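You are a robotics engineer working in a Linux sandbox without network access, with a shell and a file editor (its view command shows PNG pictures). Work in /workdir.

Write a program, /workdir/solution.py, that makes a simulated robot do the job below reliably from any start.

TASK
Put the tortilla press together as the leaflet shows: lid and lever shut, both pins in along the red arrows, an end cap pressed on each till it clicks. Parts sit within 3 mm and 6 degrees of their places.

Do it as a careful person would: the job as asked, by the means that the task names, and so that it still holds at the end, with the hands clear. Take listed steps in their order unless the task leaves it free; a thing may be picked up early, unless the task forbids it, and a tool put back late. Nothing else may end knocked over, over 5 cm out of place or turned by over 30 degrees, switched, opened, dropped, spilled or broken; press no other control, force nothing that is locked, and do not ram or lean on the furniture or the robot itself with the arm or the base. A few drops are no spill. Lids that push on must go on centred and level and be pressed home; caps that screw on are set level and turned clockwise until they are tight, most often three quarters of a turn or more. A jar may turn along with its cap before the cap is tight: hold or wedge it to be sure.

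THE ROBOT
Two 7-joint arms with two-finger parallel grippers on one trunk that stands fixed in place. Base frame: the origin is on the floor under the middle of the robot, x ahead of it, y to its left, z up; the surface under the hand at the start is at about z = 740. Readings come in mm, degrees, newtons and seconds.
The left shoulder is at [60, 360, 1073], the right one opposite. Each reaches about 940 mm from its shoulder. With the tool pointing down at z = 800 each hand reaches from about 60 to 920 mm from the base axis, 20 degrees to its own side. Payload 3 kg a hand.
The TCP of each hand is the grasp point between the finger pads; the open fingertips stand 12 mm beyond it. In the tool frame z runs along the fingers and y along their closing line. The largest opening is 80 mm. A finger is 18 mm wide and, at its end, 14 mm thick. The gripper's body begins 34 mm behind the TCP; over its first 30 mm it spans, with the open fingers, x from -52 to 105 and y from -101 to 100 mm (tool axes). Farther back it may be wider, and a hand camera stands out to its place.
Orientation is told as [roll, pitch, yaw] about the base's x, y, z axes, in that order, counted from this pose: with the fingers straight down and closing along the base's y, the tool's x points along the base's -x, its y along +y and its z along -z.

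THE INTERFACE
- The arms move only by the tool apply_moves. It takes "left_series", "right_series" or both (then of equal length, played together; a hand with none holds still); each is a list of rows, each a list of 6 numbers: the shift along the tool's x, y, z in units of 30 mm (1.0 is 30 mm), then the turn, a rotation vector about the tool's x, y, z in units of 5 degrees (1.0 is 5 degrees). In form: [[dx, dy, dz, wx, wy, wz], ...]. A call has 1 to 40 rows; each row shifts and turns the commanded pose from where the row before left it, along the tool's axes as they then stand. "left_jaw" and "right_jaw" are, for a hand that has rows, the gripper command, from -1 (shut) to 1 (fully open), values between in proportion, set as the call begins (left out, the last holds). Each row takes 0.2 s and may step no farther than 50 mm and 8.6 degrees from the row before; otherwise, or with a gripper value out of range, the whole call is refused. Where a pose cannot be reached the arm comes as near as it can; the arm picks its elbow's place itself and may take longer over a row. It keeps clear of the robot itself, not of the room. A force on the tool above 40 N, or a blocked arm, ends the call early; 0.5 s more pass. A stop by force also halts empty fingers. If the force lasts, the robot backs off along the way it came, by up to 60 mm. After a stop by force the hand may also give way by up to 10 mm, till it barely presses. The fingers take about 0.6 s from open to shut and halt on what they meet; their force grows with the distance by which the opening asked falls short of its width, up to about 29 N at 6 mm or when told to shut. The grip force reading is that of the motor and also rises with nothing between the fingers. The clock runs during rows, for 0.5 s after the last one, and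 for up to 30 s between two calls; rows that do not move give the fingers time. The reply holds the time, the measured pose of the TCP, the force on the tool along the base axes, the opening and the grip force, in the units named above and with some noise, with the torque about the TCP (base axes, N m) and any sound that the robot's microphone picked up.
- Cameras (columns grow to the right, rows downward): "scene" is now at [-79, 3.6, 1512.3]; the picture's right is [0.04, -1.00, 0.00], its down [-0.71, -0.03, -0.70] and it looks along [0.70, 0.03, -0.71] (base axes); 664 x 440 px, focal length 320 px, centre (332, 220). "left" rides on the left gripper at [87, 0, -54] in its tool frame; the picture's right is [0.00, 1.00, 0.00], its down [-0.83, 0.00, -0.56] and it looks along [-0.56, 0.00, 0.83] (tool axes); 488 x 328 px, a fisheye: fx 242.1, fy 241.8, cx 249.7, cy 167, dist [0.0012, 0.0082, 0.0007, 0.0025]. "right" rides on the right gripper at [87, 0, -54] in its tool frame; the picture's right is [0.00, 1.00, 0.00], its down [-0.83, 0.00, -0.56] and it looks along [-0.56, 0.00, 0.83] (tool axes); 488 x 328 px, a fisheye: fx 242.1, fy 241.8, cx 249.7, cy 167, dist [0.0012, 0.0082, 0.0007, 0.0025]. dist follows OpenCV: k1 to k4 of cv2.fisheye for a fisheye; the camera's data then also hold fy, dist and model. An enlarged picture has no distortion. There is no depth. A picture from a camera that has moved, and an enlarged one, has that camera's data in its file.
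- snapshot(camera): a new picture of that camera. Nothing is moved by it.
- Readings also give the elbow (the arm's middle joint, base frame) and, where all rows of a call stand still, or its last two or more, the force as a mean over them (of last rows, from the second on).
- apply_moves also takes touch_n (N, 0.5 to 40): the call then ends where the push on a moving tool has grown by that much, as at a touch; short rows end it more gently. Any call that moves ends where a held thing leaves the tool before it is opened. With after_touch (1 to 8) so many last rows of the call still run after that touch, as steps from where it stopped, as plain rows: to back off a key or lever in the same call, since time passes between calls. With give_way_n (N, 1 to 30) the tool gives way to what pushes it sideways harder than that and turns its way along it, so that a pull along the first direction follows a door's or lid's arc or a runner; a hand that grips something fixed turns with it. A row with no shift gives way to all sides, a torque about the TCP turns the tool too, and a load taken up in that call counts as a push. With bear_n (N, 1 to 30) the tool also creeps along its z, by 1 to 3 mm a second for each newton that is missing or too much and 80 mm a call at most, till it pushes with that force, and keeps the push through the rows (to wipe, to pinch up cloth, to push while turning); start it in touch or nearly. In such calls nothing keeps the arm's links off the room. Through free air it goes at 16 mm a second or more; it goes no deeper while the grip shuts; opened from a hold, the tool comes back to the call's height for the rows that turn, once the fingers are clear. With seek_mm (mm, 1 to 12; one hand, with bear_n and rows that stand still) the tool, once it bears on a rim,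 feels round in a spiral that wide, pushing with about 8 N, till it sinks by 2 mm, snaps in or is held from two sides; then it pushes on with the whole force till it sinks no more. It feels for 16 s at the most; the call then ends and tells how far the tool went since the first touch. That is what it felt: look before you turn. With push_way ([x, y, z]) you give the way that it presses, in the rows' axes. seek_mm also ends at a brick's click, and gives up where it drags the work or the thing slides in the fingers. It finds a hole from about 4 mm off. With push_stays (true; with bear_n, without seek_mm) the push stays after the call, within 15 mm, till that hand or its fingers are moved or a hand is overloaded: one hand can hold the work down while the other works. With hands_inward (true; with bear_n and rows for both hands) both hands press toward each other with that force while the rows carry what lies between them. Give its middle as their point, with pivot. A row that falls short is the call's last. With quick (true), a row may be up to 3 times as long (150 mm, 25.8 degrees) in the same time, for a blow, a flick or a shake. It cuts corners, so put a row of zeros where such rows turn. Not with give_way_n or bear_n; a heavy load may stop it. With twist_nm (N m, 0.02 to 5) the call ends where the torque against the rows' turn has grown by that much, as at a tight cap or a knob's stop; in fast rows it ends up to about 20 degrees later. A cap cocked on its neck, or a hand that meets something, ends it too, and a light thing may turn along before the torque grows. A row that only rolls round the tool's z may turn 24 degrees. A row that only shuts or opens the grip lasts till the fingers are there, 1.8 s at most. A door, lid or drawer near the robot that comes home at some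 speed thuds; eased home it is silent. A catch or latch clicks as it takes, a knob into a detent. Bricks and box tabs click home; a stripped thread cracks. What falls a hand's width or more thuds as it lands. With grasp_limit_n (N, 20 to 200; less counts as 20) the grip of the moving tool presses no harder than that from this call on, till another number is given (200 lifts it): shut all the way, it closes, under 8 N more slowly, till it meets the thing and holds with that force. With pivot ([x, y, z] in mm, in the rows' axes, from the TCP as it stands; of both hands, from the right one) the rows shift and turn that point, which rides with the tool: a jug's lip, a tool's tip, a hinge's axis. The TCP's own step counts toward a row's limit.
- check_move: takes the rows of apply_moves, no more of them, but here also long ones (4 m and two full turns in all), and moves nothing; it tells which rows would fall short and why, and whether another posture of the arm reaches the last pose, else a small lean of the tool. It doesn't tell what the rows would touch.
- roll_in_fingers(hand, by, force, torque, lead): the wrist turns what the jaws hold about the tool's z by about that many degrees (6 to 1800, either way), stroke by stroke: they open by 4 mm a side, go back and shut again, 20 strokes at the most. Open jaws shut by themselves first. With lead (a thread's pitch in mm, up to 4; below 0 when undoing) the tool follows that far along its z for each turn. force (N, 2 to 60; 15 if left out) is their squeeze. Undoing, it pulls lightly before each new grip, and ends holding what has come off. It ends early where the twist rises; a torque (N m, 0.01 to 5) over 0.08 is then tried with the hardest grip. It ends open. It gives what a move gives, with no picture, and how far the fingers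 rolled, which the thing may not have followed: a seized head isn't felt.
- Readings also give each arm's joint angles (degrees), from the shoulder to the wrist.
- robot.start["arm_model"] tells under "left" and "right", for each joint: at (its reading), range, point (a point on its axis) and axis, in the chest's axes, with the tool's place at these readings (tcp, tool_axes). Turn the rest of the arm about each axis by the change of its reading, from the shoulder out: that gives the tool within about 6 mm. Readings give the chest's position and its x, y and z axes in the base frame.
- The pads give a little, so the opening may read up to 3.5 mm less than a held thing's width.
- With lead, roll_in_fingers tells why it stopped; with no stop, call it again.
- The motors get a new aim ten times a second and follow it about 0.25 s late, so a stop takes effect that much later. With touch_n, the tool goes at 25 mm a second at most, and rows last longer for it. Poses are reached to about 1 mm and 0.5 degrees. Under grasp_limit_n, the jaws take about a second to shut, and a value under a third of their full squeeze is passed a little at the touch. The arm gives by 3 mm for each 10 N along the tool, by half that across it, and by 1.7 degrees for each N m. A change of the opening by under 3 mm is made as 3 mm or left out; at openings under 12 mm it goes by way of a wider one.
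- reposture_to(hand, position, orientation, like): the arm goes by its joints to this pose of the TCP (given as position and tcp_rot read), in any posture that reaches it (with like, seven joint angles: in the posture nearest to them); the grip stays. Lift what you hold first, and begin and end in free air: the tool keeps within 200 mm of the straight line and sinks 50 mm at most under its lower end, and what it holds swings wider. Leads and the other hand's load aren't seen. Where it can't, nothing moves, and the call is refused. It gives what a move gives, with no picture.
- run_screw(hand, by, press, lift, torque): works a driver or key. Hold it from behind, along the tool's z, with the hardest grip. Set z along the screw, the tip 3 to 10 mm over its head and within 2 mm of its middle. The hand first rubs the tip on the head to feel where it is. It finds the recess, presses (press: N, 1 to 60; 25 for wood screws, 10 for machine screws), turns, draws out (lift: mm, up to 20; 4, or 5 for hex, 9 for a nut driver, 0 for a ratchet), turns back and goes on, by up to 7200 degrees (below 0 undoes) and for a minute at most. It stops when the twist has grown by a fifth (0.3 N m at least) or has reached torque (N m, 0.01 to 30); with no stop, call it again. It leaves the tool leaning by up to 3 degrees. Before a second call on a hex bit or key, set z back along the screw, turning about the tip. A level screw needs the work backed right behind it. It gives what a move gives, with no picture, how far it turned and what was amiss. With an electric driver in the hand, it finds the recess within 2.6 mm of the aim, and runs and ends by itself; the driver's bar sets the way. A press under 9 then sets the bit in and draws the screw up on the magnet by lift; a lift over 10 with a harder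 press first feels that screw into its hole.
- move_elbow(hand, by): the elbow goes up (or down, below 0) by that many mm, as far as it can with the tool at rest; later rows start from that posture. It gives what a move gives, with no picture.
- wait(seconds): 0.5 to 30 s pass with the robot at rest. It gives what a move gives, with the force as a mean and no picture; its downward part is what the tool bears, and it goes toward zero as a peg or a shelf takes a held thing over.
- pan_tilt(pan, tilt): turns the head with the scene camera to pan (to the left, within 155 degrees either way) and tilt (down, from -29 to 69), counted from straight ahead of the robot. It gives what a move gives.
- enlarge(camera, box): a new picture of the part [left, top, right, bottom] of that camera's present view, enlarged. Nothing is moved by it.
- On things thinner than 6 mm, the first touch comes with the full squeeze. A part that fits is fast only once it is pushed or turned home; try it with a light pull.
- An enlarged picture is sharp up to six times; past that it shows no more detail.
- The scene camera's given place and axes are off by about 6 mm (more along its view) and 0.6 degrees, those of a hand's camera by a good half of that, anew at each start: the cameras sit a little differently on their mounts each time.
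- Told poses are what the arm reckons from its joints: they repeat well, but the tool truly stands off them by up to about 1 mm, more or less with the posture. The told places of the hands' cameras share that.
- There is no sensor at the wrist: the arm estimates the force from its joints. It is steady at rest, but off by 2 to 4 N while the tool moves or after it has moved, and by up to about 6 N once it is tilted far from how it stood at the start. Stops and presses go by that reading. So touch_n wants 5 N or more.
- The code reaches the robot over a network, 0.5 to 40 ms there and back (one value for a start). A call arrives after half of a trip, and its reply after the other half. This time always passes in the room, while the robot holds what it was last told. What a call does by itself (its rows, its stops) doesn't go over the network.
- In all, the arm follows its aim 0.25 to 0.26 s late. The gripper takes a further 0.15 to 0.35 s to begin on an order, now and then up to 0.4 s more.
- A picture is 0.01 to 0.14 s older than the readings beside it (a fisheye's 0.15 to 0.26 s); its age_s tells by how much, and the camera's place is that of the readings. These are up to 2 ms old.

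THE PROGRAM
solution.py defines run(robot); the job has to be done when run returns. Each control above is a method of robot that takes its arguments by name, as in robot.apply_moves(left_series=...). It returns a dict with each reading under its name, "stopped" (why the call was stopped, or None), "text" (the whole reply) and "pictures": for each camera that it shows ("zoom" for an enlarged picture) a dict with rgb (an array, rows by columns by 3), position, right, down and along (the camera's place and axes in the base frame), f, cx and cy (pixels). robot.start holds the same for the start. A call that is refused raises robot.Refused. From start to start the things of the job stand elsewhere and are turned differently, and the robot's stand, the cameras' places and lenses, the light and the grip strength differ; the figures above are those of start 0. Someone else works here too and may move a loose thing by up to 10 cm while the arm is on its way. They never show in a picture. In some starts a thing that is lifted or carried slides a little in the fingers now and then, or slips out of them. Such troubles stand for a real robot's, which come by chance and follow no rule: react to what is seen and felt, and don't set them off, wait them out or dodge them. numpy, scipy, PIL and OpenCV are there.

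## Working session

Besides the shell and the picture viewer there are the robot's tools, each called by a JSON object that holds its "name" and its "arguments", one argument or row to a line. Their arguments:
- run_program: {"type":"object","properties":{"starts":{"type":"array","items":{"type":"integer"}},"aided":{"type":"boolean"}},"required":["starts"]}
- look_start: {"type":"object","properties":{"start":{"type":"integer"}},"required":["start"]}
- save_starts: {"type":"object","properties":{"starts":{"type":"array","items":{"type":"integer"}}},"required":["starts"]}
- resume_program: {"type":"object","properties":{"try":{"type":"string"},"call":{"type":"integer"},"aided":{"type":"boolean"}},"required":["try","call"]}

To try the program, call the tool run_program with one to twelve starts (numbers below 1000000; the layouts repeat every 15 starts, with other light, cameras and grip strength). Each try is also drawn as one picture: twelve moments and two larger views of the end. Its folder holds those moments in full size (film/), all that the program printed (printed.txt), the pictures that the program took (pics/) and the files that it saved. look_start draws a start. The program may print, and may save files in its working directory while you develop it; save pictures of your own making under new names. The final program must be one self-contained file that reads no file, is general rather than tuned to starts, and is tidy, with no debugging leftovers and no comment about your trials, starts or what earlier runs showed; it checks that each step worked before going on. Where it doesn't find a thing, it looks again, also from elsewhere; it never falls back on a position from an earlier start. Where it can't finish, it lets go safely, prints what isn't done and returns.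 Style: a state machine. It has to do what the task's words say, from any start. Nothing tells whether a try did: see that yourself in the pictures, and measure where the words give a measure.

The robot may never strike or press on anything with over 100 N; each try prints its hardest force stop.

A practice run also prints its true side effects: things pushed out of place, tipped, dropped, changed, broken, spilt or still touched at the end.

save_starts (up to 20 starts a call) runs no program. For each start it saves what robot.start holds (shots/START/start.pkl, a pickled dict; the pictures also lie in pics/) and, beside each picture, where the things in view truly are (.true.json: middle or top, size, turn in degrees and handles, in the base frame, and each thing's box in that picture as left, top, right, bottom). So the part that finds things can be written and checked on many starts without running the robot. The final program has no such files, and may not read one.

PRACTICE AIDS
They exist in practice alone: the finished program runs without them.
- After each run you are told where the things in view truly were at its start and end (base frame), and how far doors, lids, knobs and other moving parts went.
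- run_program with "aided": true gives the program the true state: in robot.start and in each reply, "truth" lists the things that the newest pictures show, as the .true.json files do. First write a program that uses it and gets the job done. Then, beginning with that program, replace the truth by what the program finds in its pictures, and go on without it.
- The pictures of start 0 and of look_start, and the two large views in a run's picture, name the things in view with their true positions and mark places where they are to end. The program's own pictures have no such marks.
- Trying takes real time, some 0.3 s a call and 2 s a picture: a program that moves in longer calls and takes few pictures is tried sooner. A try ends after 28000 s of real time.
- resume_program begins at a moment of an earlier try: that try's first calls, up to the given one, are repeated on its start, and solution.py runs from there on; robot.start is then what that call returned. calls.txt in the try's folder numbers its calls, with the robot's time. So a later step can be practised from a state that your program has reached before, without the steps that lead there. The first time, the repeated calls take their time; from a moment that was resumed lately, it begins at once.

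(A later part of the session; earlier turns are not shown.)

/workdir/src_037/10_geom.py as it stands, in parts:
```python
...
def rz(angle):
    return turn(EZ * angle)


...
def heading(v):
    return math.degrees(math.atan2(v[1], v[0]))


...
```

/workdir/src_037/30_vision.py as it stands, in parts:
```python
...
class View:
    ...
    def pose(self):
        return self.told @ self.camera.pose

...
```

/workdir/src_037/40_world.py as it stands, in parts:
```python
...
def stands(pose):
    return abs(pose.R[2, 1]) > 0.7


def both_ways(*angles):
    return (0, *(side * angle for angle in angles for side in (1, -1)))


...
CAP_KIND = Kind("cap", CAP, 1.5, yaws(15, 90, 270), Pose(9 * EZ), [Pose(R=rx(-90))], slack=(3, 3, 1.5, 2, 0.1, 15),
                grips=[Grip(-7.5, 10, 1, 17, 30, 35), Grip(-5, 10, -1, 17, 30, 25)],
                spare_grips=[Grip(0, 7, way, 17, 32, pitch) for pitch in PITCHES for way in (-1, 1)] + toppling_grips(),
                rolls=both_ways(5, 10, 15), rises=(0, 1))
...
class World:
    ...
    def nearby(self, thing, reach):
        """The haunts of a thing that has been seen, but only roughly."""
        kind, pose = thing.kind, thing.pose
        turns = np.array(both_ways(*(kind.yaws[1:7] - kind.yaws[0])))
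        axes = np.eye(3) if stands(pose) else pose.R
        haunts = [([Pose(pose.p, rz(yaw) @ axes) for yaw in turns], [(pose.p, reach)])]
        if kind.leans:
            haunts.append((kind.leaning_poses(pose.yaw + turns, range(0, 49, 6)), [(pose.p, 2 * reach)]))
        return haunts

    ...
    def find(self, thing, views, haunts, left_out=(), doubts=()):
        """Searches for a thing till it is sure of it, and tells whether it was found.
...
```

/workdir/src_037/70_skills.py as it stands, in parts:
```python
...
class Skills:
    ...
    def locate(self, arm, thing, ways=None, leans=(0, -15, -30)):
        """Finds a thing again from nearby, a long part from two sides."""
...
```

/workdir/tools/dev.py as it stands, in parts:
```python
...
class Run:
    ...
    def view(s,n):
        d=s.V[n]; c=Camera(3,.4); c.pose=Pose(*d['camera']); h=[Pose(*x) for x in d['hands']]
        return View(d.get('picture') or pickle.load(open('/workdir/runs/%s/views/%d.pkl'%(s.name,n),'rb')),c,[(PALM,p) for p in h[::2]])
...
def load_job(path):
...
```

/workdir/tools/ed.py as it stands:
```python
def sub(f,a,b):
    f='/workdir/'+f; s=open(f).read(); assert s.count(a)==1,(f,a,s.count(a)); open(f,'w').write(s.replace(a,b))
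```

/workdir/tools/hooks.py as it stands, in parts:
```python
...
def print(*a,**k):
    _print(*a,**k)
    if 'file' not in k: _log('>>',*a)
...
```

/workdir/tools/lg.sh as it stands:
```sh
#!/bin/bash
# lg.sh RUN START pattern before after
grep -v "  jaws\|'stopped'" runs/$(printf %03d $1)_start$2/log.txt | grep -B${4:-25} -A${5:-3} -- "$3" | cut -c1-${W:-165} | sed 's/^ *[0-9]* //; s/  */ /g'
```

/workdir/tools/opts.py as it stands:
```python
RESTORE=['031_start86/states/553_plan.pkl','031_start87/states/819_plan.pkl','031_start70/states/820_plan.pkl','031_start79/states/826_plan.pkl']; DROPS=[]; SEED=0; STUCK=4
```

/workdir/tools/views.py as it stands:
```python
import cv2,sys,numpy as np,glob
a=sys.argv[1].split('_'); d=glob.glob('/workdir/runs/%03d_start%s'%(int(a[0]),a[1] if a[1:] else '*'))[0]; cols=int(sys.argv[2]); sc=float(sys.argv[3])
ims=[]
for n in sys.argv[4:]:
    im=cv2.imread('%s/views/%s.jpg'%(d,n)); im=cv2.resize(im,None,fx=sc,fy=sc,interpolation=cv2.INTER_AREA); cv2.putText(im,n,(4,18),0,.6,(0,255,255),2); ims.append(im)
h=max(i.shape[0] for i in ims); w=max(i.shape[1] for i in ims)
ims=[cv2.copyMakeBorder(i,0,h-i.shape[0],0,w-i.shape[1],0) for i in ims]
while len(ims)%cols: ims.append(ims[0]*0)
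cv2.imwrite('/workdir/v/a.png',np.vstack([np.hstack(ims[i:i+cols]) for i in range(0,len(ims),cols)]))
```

{"name": "resume_program", "arguments": {
  "try": "031_start86",
  "call": 553,
  "aided": true
}}

```text
start 86: the program ran to its end; ended at 1714 s after 529 calls; force stops 0; side effects: none; picture: runs/038_start86/film.png
truly, at the start (base frame, mm): press base middle [724.0, 103.0, 776.0], turned -101.0 degrees; press lid middle [791.0, 362.0, 753.0], turned 93.0 degrees; press lever middle [789.0, -313.0, 765.0], turned -13.0 degrees; hinge pin middle [712.0, -98.0, 770.0], turned -8.0 degrees; hinge pin middle [782.0, -108.0, 770.0], turned -8.0 degrees; end cap middle [589.0, 351.0, 769.0], turned -178.0 degrees; end cap middle [591.0, 291.0, 769.0], turned -178.0 degrees; lever rest middle [783.0, -266.0, 751.0], turned -64.0 degrees; cap rest middle [591.0, 321.0, 751.0], turned -88.0 degrees; pin rest middle [746.0, -105.0, 755.0], turned -98.0 degrees
truly, at the end (base frame, mm): press base middle [684.0, 165.0, 776.0], turned -111.0 degrees; press lid middle [698.0, 159.0, 781.0], turned -111.0 degrees; press lever middle [685.0, 164.0, 808.0], turned -110.0 degrees; hinge pin middle [591.0, 201.0, 800.0], turned -21.0 degrees; hinge pin middle [777.0, 131.0, 782.0], turned -21.0 degrees; end cap middle [603.0, 231.0, 800.0], turned 160.0 degrees; end cap middle [788.0, 162.0, 782.0], turned 159.0 degrees; cap rest middle [590.0, 321.0, 751.0], turned -88.0 degrees; yellow tin middle [650.0, -780.0, 749.0], turned -84.0 degrees
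Setback: the pin of the lid is not in its seat.
Setback: the pin is not where it was seen.
The lid lies 0.7 mm and the lever 1.0 mm off the middle.
The press is put together.
```

{"name": "resume_program", "arguments": {
  "try": "031_start87",
  "call": 819,
  "aided": true
}}

```text
start 87: the program ran to its end; ended at 1618 s after 224 calls; force stops 0; side effects: none; picture: runs/039_start87/film.png
truly, at the start (base frame, mm): press base middle [699.0, 27.0, 776.0], turned 136.0 degrees; press lid middle [826.0, 324.0, 753.0], turned 122.0 degrees; press lever middle [919.0, -179.0, 756.0], turned 20.0 degrees; hinge pin middle [711.0, -190.0, 770.0], turned 1.0 degrees; hinge pin middle [781.0, -188.0, 770.0], turned 1.0 degrees; end cap middle [631.0, 292.0, 769.0], turned 176.0 degrees; end cap middle [627.0, 232.0, 769.0], turned 176.0 degrees; cap rest middle [629.0, 262.0, 751.0], turned -94.0 degrees; pin rest middle [746.0, -192.0, 755.0], turned -89.0 degrees; lever rest middle [800.0, -311.0, 751.0], turned -92.0 degrees
truly, at the end (base frame, mm): press base middle [717.0, -42.0, 776.0], turned -109.0 degrees; press lid middle [732.0, -48.0, 781.0], turned -109.0 degrees; press lever middle [718.0, -43.0, 808.0], turned -109.0 degrees; hinge pin middle [811.0, -75.0, 783.0], turned 161.0 degrees; hinge pin middle [624.0, -10.0, 800.0], turned 161.0 degrees; end cap middle [822.0, -44.0, 783.0], turned -18.0 degrees; end cap middle [635.0, 22.0, 800.0], turned -19.0 degrees; cap rest middle [629.0, 262.0, 751.0], turned -94.0 degrees; blue salsa cup middle [369.0, 820.0, 763.0], turned 90.0 degrees
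Setback: the cap had to be laid down elsewhere first.
Setback: the cap is not where it was seen.
The lid lies 0.4 mm and the lever 0.9 mm off the middle.
The press is put together.
```

{"name": "resume_program", "arguments": {
  "try": "031_start70",
  "call": 820,
  "aided": true
}}

```text
start 70: the program ran to its end; ended at 2716 s after 892 calls; force stops 2, the hardest at 42 N; side effects: none; picture: runs/040_start70/film.png
truly, at the start (base frame, mm): press base middle [727.0, 59.0, 776.0], turned 88.0 degrees; press lid middle [811.0, 302.0, 753.0], turned -87.0 degrees; press lever middle [712.0, -249.0, 762.0], turned -82.0 degrees; hinge pin middle [654.0, -121.0, 770.0], turned 9.0 degrees; hinge pin middle [723.0, -110.0, 770.0], turned 9.0 degrees; end cap middle [650.0, 334.0, 769.0], turned 161.0 degrees; end cap middle [631.0, 277.0, 769.0], turned 161.0 degrees; lever rest middle [718.0, -280.0, 751.0], turned -64.0 degrees; pin rest middle [689.0, -118.0, 755.0], turned -81.0 degrees; cap rest middle [642.0, 305.0, 751.0], turned -109.0 degrees
truly, at the end (base frame, mm): press base middle [807.0, 101.0, 776.0], turned -106.0 degrees; press lid middle [823.0, 97.0, 781.0], turned -108.0 degrees; press lever middle [810.0, 104.0, 808.0], turned -104.0 degrees; hinge pin middle [902.0, 72.0, 782.0], turned -18.0 degrees; hinge pin middle [712.0, 129.0, 800.0], turned 164.0 degrees; end cap middle [912.0, 104.0, 783.0], turned 164.0 degrees; end cap middle [625.0, 192.0, 749.0], turned -94.0 degrees; cap rest middle [642.0, 305.0, 751.0], turned -109.0 degrees; lever rest middle [718.0, -280.0, 751.0], turned -64.0 degrees
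Setback: the cap had to be laid down elsewhere first.
Setback: the cap is not where it was seen.
Setback: the ends of the cap could not be seen.
Setback: the ends of the cap could not be seen.
Setback: the ends of the cap could not be seen.
Setback: the ends of the cap could not be seen.
Setback: the ends of the cap could not be seen.
Setback: the ends of the cap could not be seen.
Setback: the ends of the cap could not be seen.
Setback: the ends of the cap could not be seen.
Setback: the ends of the cap could not be seen.
Setback: the ends of the cap could not be seen.
Setback: the ends of the cap could not be seen.
Setback: the ends of the cap could not be seen.
Setback: the ends of the cap could not be seen.
Setback: the ends of the cap could not be seen.
Setback: the ends of the cap could not be seen.
Setback: the ends of the cap could not be seen.
Setback: the ends of the cap could not be seen.
Setback: the ends of the cap could not be seen.
Setback: the ends of the cap could not be seen.
Not done: cap of the lever.
```

```bash
cd /workdir && grep -n "stopped'" runs/040_start70/log.txt | grep -v touch | cut -c1-170 | head; grep -v "  jaws\|'stopped'" runs/040_start70/log.txt | grep -v "fit v" | cut -c1-150 | sed 's/^ *[0-9]* //; s/  */ /g' | head -100
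```

```text
031_start70/states/820_plan.pkl
PLAN done 5 call 820 MB 104
UNCOVER done 5 call 820 MB 104
 ! {'stops so far': '2, the hardest at 42 N'}
 travel left (634.3, 132.8, 894.3 | 180.0, 0.1, -18.1) e [ 0.1 0.3 -0.9]
 ! {'stops so far': '2, the hardest at 42 N'}
 press (685.7, 116.2, 737.8 | -0.1, -0.0, -108.1) truth-est [ 0.2 -0.5 2.2] (0.1, -0.1, 28.0 | -0.0, 0.0, -0.1) (1.3, -100.5, 61.0 | 0.0, 0.0,
 ! {'stops so far': '2, the hardest at 42 N'}
 feel left (633.1, 133.4, 833.8 | 180.0, 0.1, -18.1) e [ 0.8 0.1 -0.2] F [ 1.71 -0.53 -1.17]
 ! {'stops so far': '2, the hardest at 42 N'}
 ! {'stops so far': '2, the hardest at 42 N'}
 ! {'stops so far': '2, the hardest at 42 N'}
 ! {'stops so far': '2, the hardest at 42 N'}
 ! {'stops so far': '2, the hardest at 42 N'}
 press (684.6, 116.6, 737.1 | -0.1, -0.0, -108.0) truth-est [ 1.3 -1. 2.9] (-0.1, 0.3, 28.3 | -0.0, 0.0, -0.1) (0.7, -100.1, 61.3 | -0.0, 0.0
 ! {'stops so far': '2, the hardest at 42 N'}
 feel left (632.0, 133.8, 823.1 | 180.0, 0.1, -18.0) e [ 0.9 -0.8 -0.4] F [-0.09 0.14 0.06]
 ! {'stops so far': '2, the hardest at 42 N'}
 ! {'stops so far': '2, the hardest at 42 N'}
 ! {'stops so far': '2, the hardest at 42 N'}
 ! {'stops so far': '2, the hardest at 42 N'}
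 ! {'stops so far': '2, the hardest at 42 N'}
 feel left (632.0, 133.8, 803.1 | 180.0, 0.1, -18.0) e [ 0.5 0.8 -0.4] F [ 1.01 0.38 -1.22]
 ! {'stops so far': '2, the hardest at 42 N'}
 ! {'stops so far': '2, the hardest at 42 N'}
 ! {'stops so far': '2, the hardest at 42 N'}
 ! {'stops so far': '2, the hardest at 42 N'}
 ! {'stops so far': '2, the hardest at 42 N'}
 ! {'stops so far': '2, the hardest at 42 N'}
 ! {'stops so far': '2, the hardest at 42 N'}
 ! {'stops so far': '2, the hardest at 42 N'}
 ! {'stops so far': '2, the hardest at 42 N'}
 ! {'stops so far': '2, the hardest at 42 N'}
 ! {'stops so far': '2, the hardest at 42 N'}
 travel left (736.5, 137.4, 965.4 | 180.0, 0.0, 161.8) e [-0.6 -0.4 0.2]
 ! {'stops so far': '2, the hardest at 42 N'}
 press (809.4, 110.9, 737.8 | -0.2, -0.0, -100.3) truth-est [-1.6 -0.1 2.2] (-0.7, 0.2, 28.0 | 0.0, 0.0, 0.5) (-0.5, -100.3, 61.0 | 0.0, -0.0,
SURVEY done 5 call 849 MB 161
 ! {'stops so far': '2, the hardest at 42 N'}
 ! {'stops so far': '2, the hardest at 42 N'}
CALIBRATE done 5 call 858 MB 204
RESUME done 5 call 858 MB 204
 ! {'stops so far': '2, the hardest at 42 N'}
 travel left (736.4, 135.1, 968.2 | -180.0, 0.0, 161.6) e [1.9 0.9 0.3]
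 ! {'stops so far': '2, the hardest at 42 N'}
 press (809.2, 111.2, 737.7 | -0.0, 0.0, -100.3) truth-est [-1.3 -0.3 2.3] (-0.7, 0.1, 27.9 | 0.0, 0.0, 0.6) (-0.5, -100.3, 60.9 | -0.0, -0.0,
PLAN done 5 call 861 MB 204
CHECK done 5 call 861 MB 204
 ! {'stops so far': '2, the hardest at 42 N'}
 travel left (702.1, 118.8, 902.3 | -180.0, 0.0, -155.3) e [-0.1 0.1 0.3]
 ! {'stops so far': '2, the hardest at 42 N'}
 ! {'stops so far': '2, the hardest at 42 N'}
 travel left (706.2, 141.5, 902.3 | 180.0, 0.0, 134.7) e [ 0.3 0.2 -0.5]
 ! {'stops so far': '2, the hardest at 42 N'}
 press (809.3, 111.3, 738.4 | -0.0, 0.0, -100.3) truth-est [-1.3 -0.5 1.6] (-0.8, 0.5, 27.9 | -0.0, 0.0, 0.0) (-0.4, -99.8, 60.9 | -0.0, -0.0,
 seated pin of the lever True (29.9, -100.2, 60.9 | -0.2, 0.0, 89.9) [-0.1 0.2 0.2]
PLAN done 5 call 867 MB 204
FETCH done 5 call 867 MB 204
 ! {'stops so far': '2, the hardest at 42 N'}
 travel left (600.8, 188.5, 843.0 | 180.0, -8.0, 112.1) e [-0.4 0.6 -0.7]
 ! {'stops so far': '2, the hardest at 42 N'}
 at cap (600.7, 188.2, 748.3 | -90.1, 0.6, 30.0) truth-est [ 0.3 -0.2 -0.3]
FERRY done 5 call 870 MB 204
 ! {'stops so far': '2, the hardest at 42 N'}
 travel left (600.7, 244.4, 830.5 | 180.0, -35.0, -90.0) e [ 0.4 -0.6 0.9]
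 ! {'stops so far': '2, the hardest at 42 N'}
 at cap (601.0, 188.3, 748.1 | -91.3, 1.7, -0.0) truth-est [-0. -0.3 -0.1]
 ! {'stops so far': '2, the hardest at 42 N'}
 feel left (602.0, 210.8, 780.6 | 177.9, -36.3, -88.7) e [-0.6 -0. -0.3] F [ 1.65 0.15 -0.85]
 ! {'stops so far': '2, the hardest at 42 N'}
 ! {'stops so far': '2, the hardest at 42 N'}
 ! {'stops so far': '2, the hardest at 42 N'}
 ! {'stops so far': '2, the hardest at 42 N'}
 ! {'stops so far': '2, the hardest at 42 N'}
 at cap (600.8, 188.3, 748.4 | -90.8, 1.6, -0.0) truth-est [ 0.2 -0.3 -0.4]
 ! {'stops so far': '2, the hardest at 42 N'}
 feel left (601.5, 204.7, 773.1 | 178.0, -35.8, -88.9) e [ 0.3 0.8 -0.1] F [ 0.39 0.79 -1.26]
 ! {'stops so far': '2, the hardest at 42 N'}
 ! {'stops so far': '2, the hardest at 42 N'}
 ! {'stops so far': '2, the hardest at 42 N'}
 ! {'stops so far': '2, the hardest at 42 N'}
 ! {'stops so far': '2, the hardest at 42 N'}
 feel left (601.0, 193.0, 756.8 | 178.0, -35.8, -88.9) e [-0.1 0.4 -0. ] F [0.53 0.94 0.22]
 ! {'stops so far': '2, the hardest at 42 N'}
 ! {'stops so far': '2, the hardest at 42 N'}
 ! {'stops so far': '2, the hardest at 42 N'}
 ! {'stops so far': '2, the hardest at 42 N'}
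 ! {'stops so far': '2, the hardest at 42 N'}
 ! {'stops so far': '2, the hardest at 42 N'}
 feel left (600.9, 193.1, 782.6 | 178.1, -35.9, -88.9) e [ 0.3 -0.3 -0.5] F [-0.01 -0.87 -2.84]
 ! {'stops so far': '2, the hardest at 42 N'}
 ! {'stops so far': '2, the hardest at 42 N'}
 ! {'stops so far': '2, the hardest at 42 N'}
 travel left (624.8, 199.8, 805.5 | -180.0, 25.0, -0.0) e [-1.3 -0. -0.4]
 ! {'stops so far': '2, the hardest at 42 N'}
 feel left (624.8, 199.8, 756.5 | -180.0, 25.0, -0.0) e [ 1.1 -0.2 0.7] F [ 2.12 1.62 -0.23]
 ! {'stops so far': '2, the hardest at 42 N'}
 ! {'stops so far': '2, the hardest at 42 N'}
 ! {'stops so far': '2, the hardest at 42 N'}
>> Setback: the cap had to be laid down elsewhere first.
```

```bash
cd /workdir && sed -i "s/grep -v \"  jaws\\\\|'stopped'\"/grep -v \"  jaws\\\\|'stopped'\\\\|stops so far\"/" tools/lg.sh && cat tools/lg.sh && W=150 tools/lg.sh 40 70 "ends of the cap" 60 0 | sed -n 1,75p
```

```text
#!/bin/bash
# lg.sh RUN START pattern before after
grep -v "  jaws\|'stopped'\|stops so far" runs/$(printf %03d $1)_start$2/log.txt | grep -B${4:-25} -A${5:-3} -- "$3" | cut -c1-${W:-165} | sed 's/^ *[0-9]* //; s/  */ /g'
 fit v[8, 9] CAP 0.74 212mm d(0.3,2.1)
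 fit v[9] CAP 0.75 89mm d(0.2,0.0)
 at cap (601.0, 188.3, 748.1 | -91.3, 1.7, -0.0) truth-est [-0. -0.3 -0.1]
 feel left (602.0, 210.8, 780.6 | 177.9, -36.3, -88.7) e [-0.6 -0. -0.3] F [ 1.65 0.15 -0.85]
 fit v[8, 9, 10] CAP 0.74 301mm d(0.4,0.4)
 fit v[10] CAP 0.75 90mm d(0.1,0.1)
 at cap (600.8, 188.3, 748.4 | -90.8, 1.6, -0.0) truth-est [ 0.2 -0.3 -0.4]
 feel left (601.5, 204.7, 773.1 | 178.0, -35.8, -88.9) e [ 0.3 0.8 -0.1] F [ 0.39 0.79 -1.26]
 feel left (601.0, 193.0, 756.8 | 178.0, -35.8, -88.9) e [-0.1 0.4 -0. ] F [0.53 0.94 0.22]
 feel left (600.9, 193.1, 782.6 | 178.1, -35.9, -88.9) e [ 0.3 -0.3 -0.5] F [-0.01 -0.87 -2.84]
 travel left (624.8, 199.8, 805.5 | -180.0, 25.0, -0.0) e [-1.3 -0. -0.4]
 feel left (624.8, 199.8, 756.5 | -180.0, 25.0, -0.0) e [ 1.1 -0.2 0.7] F [ 2.12 1.62 -0.23]
>> Setback: the cap had to be laid down elsewhere first.
PLAN done 5 call 899 MB 204
FETCH done 5 call 899 MB 204
 travel left (621.4, 199.7, 842.4 | 180.0, -8.0, 179.7) e [ 0.9 0.3 -0.8]
 fit v[11] CAP 0.43 87mm d(1.4,5.2)
 fit v[11] CAP 0.45 82mm d(3.1,3.3)
 fit v[11] CAP 0.37 107mm d(1.7,2.1)
 fit v[11] CAP 0.37 123mm d(4.2,7.8)
>> Setback: the cap is not where it was seen.
RECOVER done 5 call 902 MB 204
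 feel left (624.0, 200.2, 891.9 | 179.8, -7.8, 179.8) e [-0.4 -0.9 0. ] F [ 0.72 2.11 -3.56]
SURVEY done 5 call 904 MB 204
CALIBRATE done 5 call 913 MB 205
RESUME done 5 call 913 MB 205
 travel left (736.4, 135.1, 968.2 | -180.0, 0.0, 161.6) e [0.7 0.7 0.6]
 fit v[14] PRESS 0.71 2033mm d(1.5,0.0)
 fit v[14] PRESS 0.50 2158mm d(0.8,0.1)
 fit v[14] BASE 0.76 796mm d(1.5,0.0) LID 0.76 713mm d(0.0,0.6) PIN 0.63 62mm d(0.4,0.0) CAP 0.82 106mm d(0.3,0.0) LEVER 0.69 578mm d(0.1,0.1)
 fit v[14] BASE 0.76 870mm d(0.1,0.0) LID 0.74 720mm d(1.4,0.1) PIN 0.68 62mm d(1.4,0.0) CAP 0.85 106mm d(1.3,0.0) LEVER 0.70 578mm d(1.3,0.0)
 press (809.3, 111.2, 737.7 | -0.0, 0.0, -100.3) truth-est [-1.4 -0.4 2.3] (-0.7, 0.1, 28.0 | 0.0, 0.0, 0.6) (-0.6, -100.3, 60.9 | -0.0, -0.0,
PLAN done 5 call 916 MB 205
CHECK done 5 call 916 MB 205
 travel left (702.2, 118.9, 902.2 | 180.0, 0.0, -155.3) e [-0.1 0.1 -0.3]
 travel left (706.3, 141.6, 902.2 | 180.0, 0.0, 134.7) e [-0. 0. -0.1]
 fit v[15, 16] BASE 0.63 1614mm d(0.9,0.1) LID 0.74 1082mm d(0.8,0.1) PIN 0.71 55mm d(0.6,0.0) CAP 0.74 91mm d(0.4,0.0) LEVER 0.55 553mm d(0.7
 fit v[15, 16] BASE 0.65 1647mm d(0.7,0.1) LID 0.73 1156mm d(0.7,0.0) PIN 0.69 55mm d(0.8,0.1) CAP 0.63 91mm d(0.9,0.1) LEVER 0.54 548mm d(0.8
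 press (809.2, 111.4, 738.5 | -0.0, 0.0, -100.3) truth-est [-1.2 -0.5 1.5] (-0.7, 0.5, 27.9 | -0.0, 0.0, 0.1) (-0.4, -99.7, 60.9 | -0.0, 0.0, 
 seated pin of the lever True (29.9, -100.2, 60.9 | -0.1, 0.0, 89.8) [-0.1 0.3 0.3]
PLAN done 5 call 922 MB 205
FETCH done 5 call 922 MB 205
 travel left (623.9, 192.2, 842.7 | 180.0, -8.0, -7.1) e [ 0.5 -0.5 -0.1]
 fit v[17] CAP 0.80 147mm d(0.3,3.0)
 fit v[17] CAP 0.64 122mm d(1.9,0.9)
 fit v[17] CAP 0.80 147mm d(0.0,0.1)
 fit v[17] CAP 0.80 147mm d(0.2,0.0)
 at cap (625.4, 192.4, 748.8 | -1.1, 0.0, -94.2) truth-est [-0.4 -0.4 0.2]
 travel left (625.2, 192.4, 842.5 | 180.0, -8.0, -4.2) e [-0. 0.4 0.4]
 fit v[18] CAP 0.80 147mm d(0.2,0.0)
 fit v[18] CAP 0.64 122mm d(0.5,0.9)
 fit v[18] CAP 0.80 147mm d(0.0,0.1)
 fit v[18] CAP 0.80 147mm d(0.1,0.0)
 at cap (625.2, 192.3, 748.8 | -1.1, 0.0, -94.2) truth-est [-0.2 -0.3 0.2]
 travel left (625.0, 192.3, 842.5 | 180.0, -8.0, -4.2) e [-0.1 0.2 0.2]
 fit v[19] CAP 0.80 147mm d(0.1,0.2)
 fit v[19] CAP 0.65 122mm d(0.7,0.9)
 fit v[19] CAP 0.79 147mm d(0.0,0.1)
 fit v[19] CAP 0.80 147mm d(0.1,0.0)
 at cap (625.2, 192.3, 748.8 | -1.1, 0.0, -94.3) truth-est [-0.2 -0.3 0.2]
>> Setback: the ends of the cap could not be seen.
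RECOVER done 5 call 930 MB 205
 feel left (624.9, 192.5, 892.7 | 180.0, -7.7, -4.6) e [-0.3 -0.5 -0.6] F [ 1.2 1.36 -4.76]
SURVEY done 5 call 932 MB 205
 reposture left 1467.8 [ 6. -17.7 -24.6 139.4 -8.5 57. -13. ]
CALIBRATE done 5 call 942 MB 205
RESUME done 5 call 942 MB 205
 travel left (736.4, 135.1, 968.2 | -180.0, 0.0, 161.6) e [-0.2 0.4 -1.4]
 fit v[22] PRESS 0.71 2017mm d(1.3,0.0)
 fit v[22] PRESS 0.48 2150mm d(0.8,0.1)
 fit v[22] BASE 0.77 794mm d(1.4,0.0) LID 0.76 719mm d(0.0,0.6) PIN 0.67 57mm d(0.4,0.0) CAP 0.81 106mm d(0.3,0.0) LEVER 0.67 578mm d(0.1,0.1)
 fit v[22] BASE 0.76 872mm d(0.1,0.0) LID 0.74 729mm d(1.3,0.1) PIN 0.70 61mm d(1.4,0.0) CAP 0.85 106mm d(1.3,0.0) LEVER 0.69 578mm d(1.3,0.1)
 press (809.2, 111.0, 737.8 | -0.0, 0.0, -100.3) truth-est [-1.2 -0.1 2.2] (-0.7, 0.2, 27.9 | 0.0, 0.0, 0.6) (-0.5, -100.3, 60.9 | -0.0, -0.0,
PLAN done 5 call 945 MB 205
CHECK done 5 call 945 MB 205
```

```bash
cd /workdir && grep -n -A14 "def locate_cap" src_020/70_skills.py | cut -c1-150; grep -ln "shows_hole" exp/*.py; grep -n -B2 -A6 "def viewpoints" src_020/50_arm.py | cut -c1-150; python3 tools/views.py 040_start70 3 1 11 17 8
```

```text
51:    def locate_cap(self, arm, cap):
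52-        """Finds a cap again, and sees which of its ends is open."""
53-        for _ in range(3):
54-            axis = heading(cap.pose.R[:, 1])
55-            ways = [axis + end + turned for turned in both_ways(15, 30) for end in (180, 0)]
56-            view = self.locate(arm, cap, ways=ways, leans=(8, 0, 16))
57-            facing = unit(cap.pose.inv(view.pose.p))[1]
58-            if abs(facing) > 0.42:
59-                if view.shows_hole(cap.pose(8 * np.sign(facing) * EY), cap.pose.R[:, 1], 9) != (facing > 0):
60-                    cap.pose = cap.pose @ HALF_TURN
61-                    self.refit(cap, [view])
62-                return view
63-        raise Trouble("the ends of the cap could not be seen")
64-
65-    def refit(self, thing, views):
181-        return View(picture, self.camera, self.hand + self.other.hand)
182-
183:    def viewpoints(self, point, distance, yaws, leans):
184-        """Tool poses in reach and clear of things, from which the camera looks at a point in these directions."""
185-        bodies = self.rig.world.bodies() + self.other.hand
186-        for farther, lean, yaw in itertools.product((0, 60, 130), leans, yaws):
187-            camera = Pose(R=rz(yaw) @ ry(lean) @ DOWN) @ MOUNT
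188-            tool = Pose(point - (distance + farther) * camera.R[:, 2], camera.R) @ MOUNT.inv
189-            if self.reaches(tool, 15) and self.free(tool, bodies, 36) > 35:Traceback (most recent call last):
  File "/workdir/tools/views.py", line 2, in <module>
    a=sys.argv[1].split('_'); d=glob.glob('/workdir/runs/%03d_start%s'%(int(a[0]),a[1] if a[1:] else '*'))[0]; cols=int(sys.argv[2]); sc=float(sys.argv[3])
                                ~~~~~~~~~~~~~~~~~~~~~~~~~~~~~~~~~~~~~~~~~~~~~~~~~~~~~~~~~~~~~~~~~~~~~~~~~~^^^
IndexError: list index out of range
```

```bash
cd /workdir && python3 tools/views.py 40_70 3 1 11 17 8 && cat tools/dev.py | head -70; for r in 24 26 29 31 37; do for d in runs/0${r}_start*; do grep -c "ends of the cap" $d/printed.txt; done | tr '\n' ' '; echo; done
```

```text
import pickle,glob,time,sys,os
for f in sorted(glob.glob('/workdir/src/*.py')):
    if os.path.basename(f)[:2]<=os.environ.get('UPTO','99'): exec(compile(open(f).read(),f,'exec'))
def overlay(view,things,sc=1.0,col=None):
    im=cv2.resize(view.rgb,None,fx=sc,fy=sc,interpolation=cv2.INTER_CUBIC)
    for shape,pose in things:
        P,T,w=shape.outline(pose.inv(view.pose.p)); P=pose(P)
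        ok=view.pose.inv(P)[:,2]>5
        for u,ww in zip((view.project(P[ok])+.5)*sc-.5,w[ok]):
            if abs(u).max()<5000: cv2.circle(im,(int(u[0]*16),int(u[1]*16)),13,col or ((0,255,0) if ww>.5 else (0,160,255)),-1,cv2.LINE_AA,4)
    return im
def sheet(ims,cols,out='/workdir/v/a.png'):
    h=max(i.shape[0] for i in ims); w=max(i.shape[1] for i in ims)
    ims=[cv2.copyMakeBorder(i,0,h-i.shape[0],0,w-i.shape[1],0) for i in ims]
    while len(ims)%cols: ims.append(ims[0]*0)
    cv2.imwrite(out,np.vstack([np.hstack(ims[i:i+cols]) for i in range(0,len(ims),cols)])[...,::-1])
class Run:
    def __init__(s,name): s.name=name; s.V=pickle.load(open(glob.glob('/workdir/runs/%s/views.pkl'%name)[0],'rb'))
    def view(s,n):
        d=s.V[n]; c=Camera(3,.4); c.pose=Pose(*d['camera']); h=[Pose(*x) for x in d['hands']]
        return View(d.get('picture') or pickle.load(open('/workdir/runs/%s/views/%d.pkl'%(s.name,n),'rb')),c,[(PALM,p) for p in h[::2]])
    def last(s,n,k):
        _,p,R=s.V[n]['last'][k][-1]; return Pose(p,R)
def load_job(path):
    class R_: pass
    d={'robot':R_()}
    for k,v in list(globals().items()):
        if isinstance(v,(Kind,Shape,type)) and not k.startswith('_'): d[k]=v
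        if isinstance(v,Kind):
            for i,g in enumerate([*v.grips,*v.spare_grips]): d[k,i]=g
    for i in range(1,7): d['press',i]=press_shape(i)
    class U(pickle.Unpickler):
        def persistent_load(s,k): return d[k]
    j=Job.__new__(Job); j.__dict__.update(U(open('/workdir/runs/'+path,'rb')).load()); return j
def _vs(s,d): s.__dict__.update(d); s.image=cv2.GaussianBlur(np.log(s.rgb.astype(np.float32) + 25), (0, 0), 1.0)
View.__setstate__=_vs
0 0 0 0 0 0 0 0 0 0 0 0 
0 0 0 0 0 0 0 0 0 0 0 0 
0 0 0 0 0 0 0 0 0 0 0 0 
0 0 0 0 0 0 0 0 0 0 0 0 
0 0 0 0 0 0 0 0 0 0 0 0 
```

View /workdir/v/a.png

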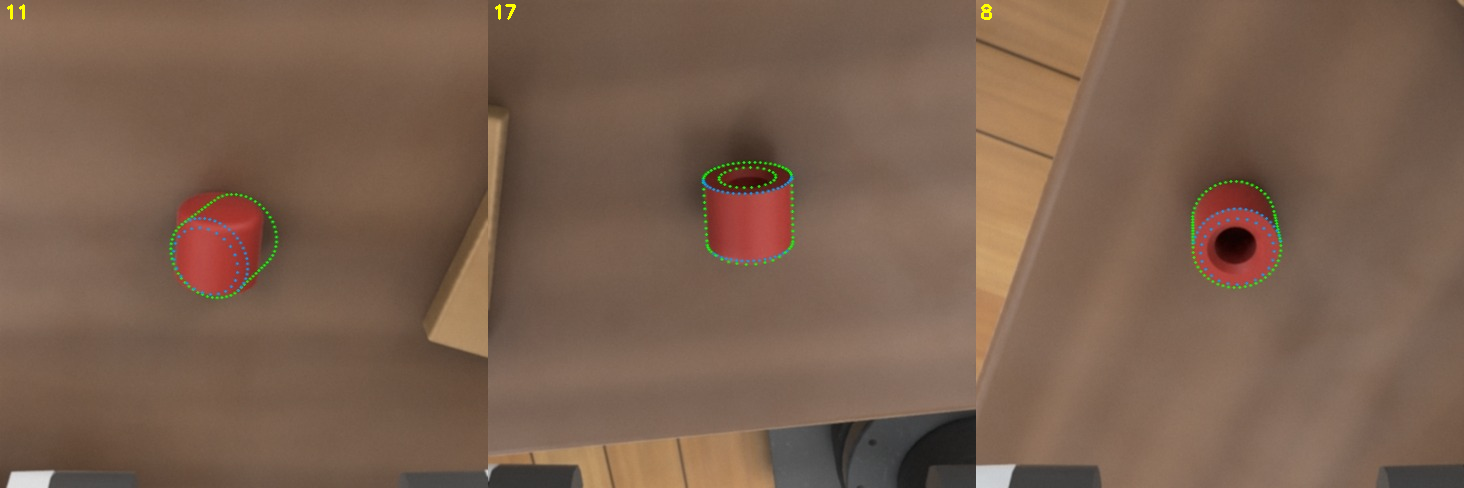

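```bash
cd /workdir && python3 - <<'E'
import sys; sys.path.insert(0,'tools')
from ed import sub
sub('src/70_skills.py','''        for _ in range(3):
            axis = heading(cap.pose.R[:, 1])
            self.locate(arm, cap, [axis + end + turned for turned in both_ways(15, 30) for end in (180, 0)], (8, 0, 16))
''','''        for lean in (8, 0, -10, -20):
            axis = heading(cap.pose.R[:, 1])
            self.locate(arm, cap, [axis + end + turned for turned in both_ways(15, 30) for end in (180, 0)],
                        (lean, lean - 8, lean + 8))
''')
E
for r in 038_start86 039_start87 040_start70; do head -2 runs/$r/log.txt | tail -1; tail -1 runs/$r/log.txt | cut -c1-100; stat -c '%y' runs/$r/log.txt; done; ls runs/040_start70/states | sort -n | head -20 | tr '\n' ' '; grep -c . runs/040_start70/calls.txt
```

```text
  528 PLAN done 1 call 553 MB 104
 1273 END calls 1082 {'apply_moves': (359, 577), 'wait': (78, 54), 'enlarge': (88, 67), 'reposture_t
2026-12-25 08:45:54.557497832 +0000
  813 PLAN done 5 call 819 MB 104
 1165 END calls 1043 {'apply_moves': (148, 281), 'wait': (31, 23), 'enlarge': (41, 31), 'snapshot': 
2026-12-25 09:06:48.950451991 +0000
  140 PLAN done 5 call 820 MB 104
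 1268 END calls 1712 {'apply_moves': (363, 675), 'wait': (179, 95), 'enlarge': (304, 169), 'snapshot
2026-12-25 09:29:05.365241262 +0000
820_plan.pkl 820_uncover.pkl 849_survey.pkl 858_calibrate.pkl 858_resume.pkl 861_check.pkl 861_plan.pkl 867_fetch.pkl 867_plan.pkl 870_ferry.pkl 899_fetch.pkl 899_plan.pkl 902_recover.pkl 904_survey.pkl 913_calibrate.pkl 913_resume.pkl 916_check.pkl 916_plan.pkl 922_fetch.pkl 922_plan.pkl 1712
```

```bash
cd /workdir && python3 - <<'E'
import sys; sys.path.insert(0,'tools')
from ed import sub
sub('src/40_world.py','axes = np.eye(3) if stands(pose) else pose.R','axes = rz(pose.yaw) if kind is CAP_KIND else pose.R')
E
cat > exp/t53.py <<'E'
import sys; sys.path.insert(0,'tools')
from dev import *
j=load_job('040_start70/states/899_fetch.pkl'); r=Run('040_start70'); w=j.world
v=r.view(11); print(j.part.pose, w.find(j.part,[v],w.nearby(j.part,30)), j.part.pose)
j=load_job('040_start70/states/867_fetch.pkl'); w=j.world
v=r.view(8); print(j.part.pose, w.find(j.part,[v],w.nearby(j.part,30)), j.part.pose)
E
OMP_NUM_THREADS=1 python3 exp/t53.py; echo "RESTORE=None; DROPS=[]; SEED=0; STUCK=0" > tools/opts.py && tools/build.sh
```

```text
(621.1, 199.7, 748.7 | -30.0, 0.3, 89.6) True (625.4, 192.2, 749.0 | 2.4, 0.1, 85.4)
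(600.7, 188.7, 749.3 | -89.8, -1.3, 105.0) True (600.6, 188.3, 748.6 | -89.8, 0.3, 22.1)
2286 solution.py
```

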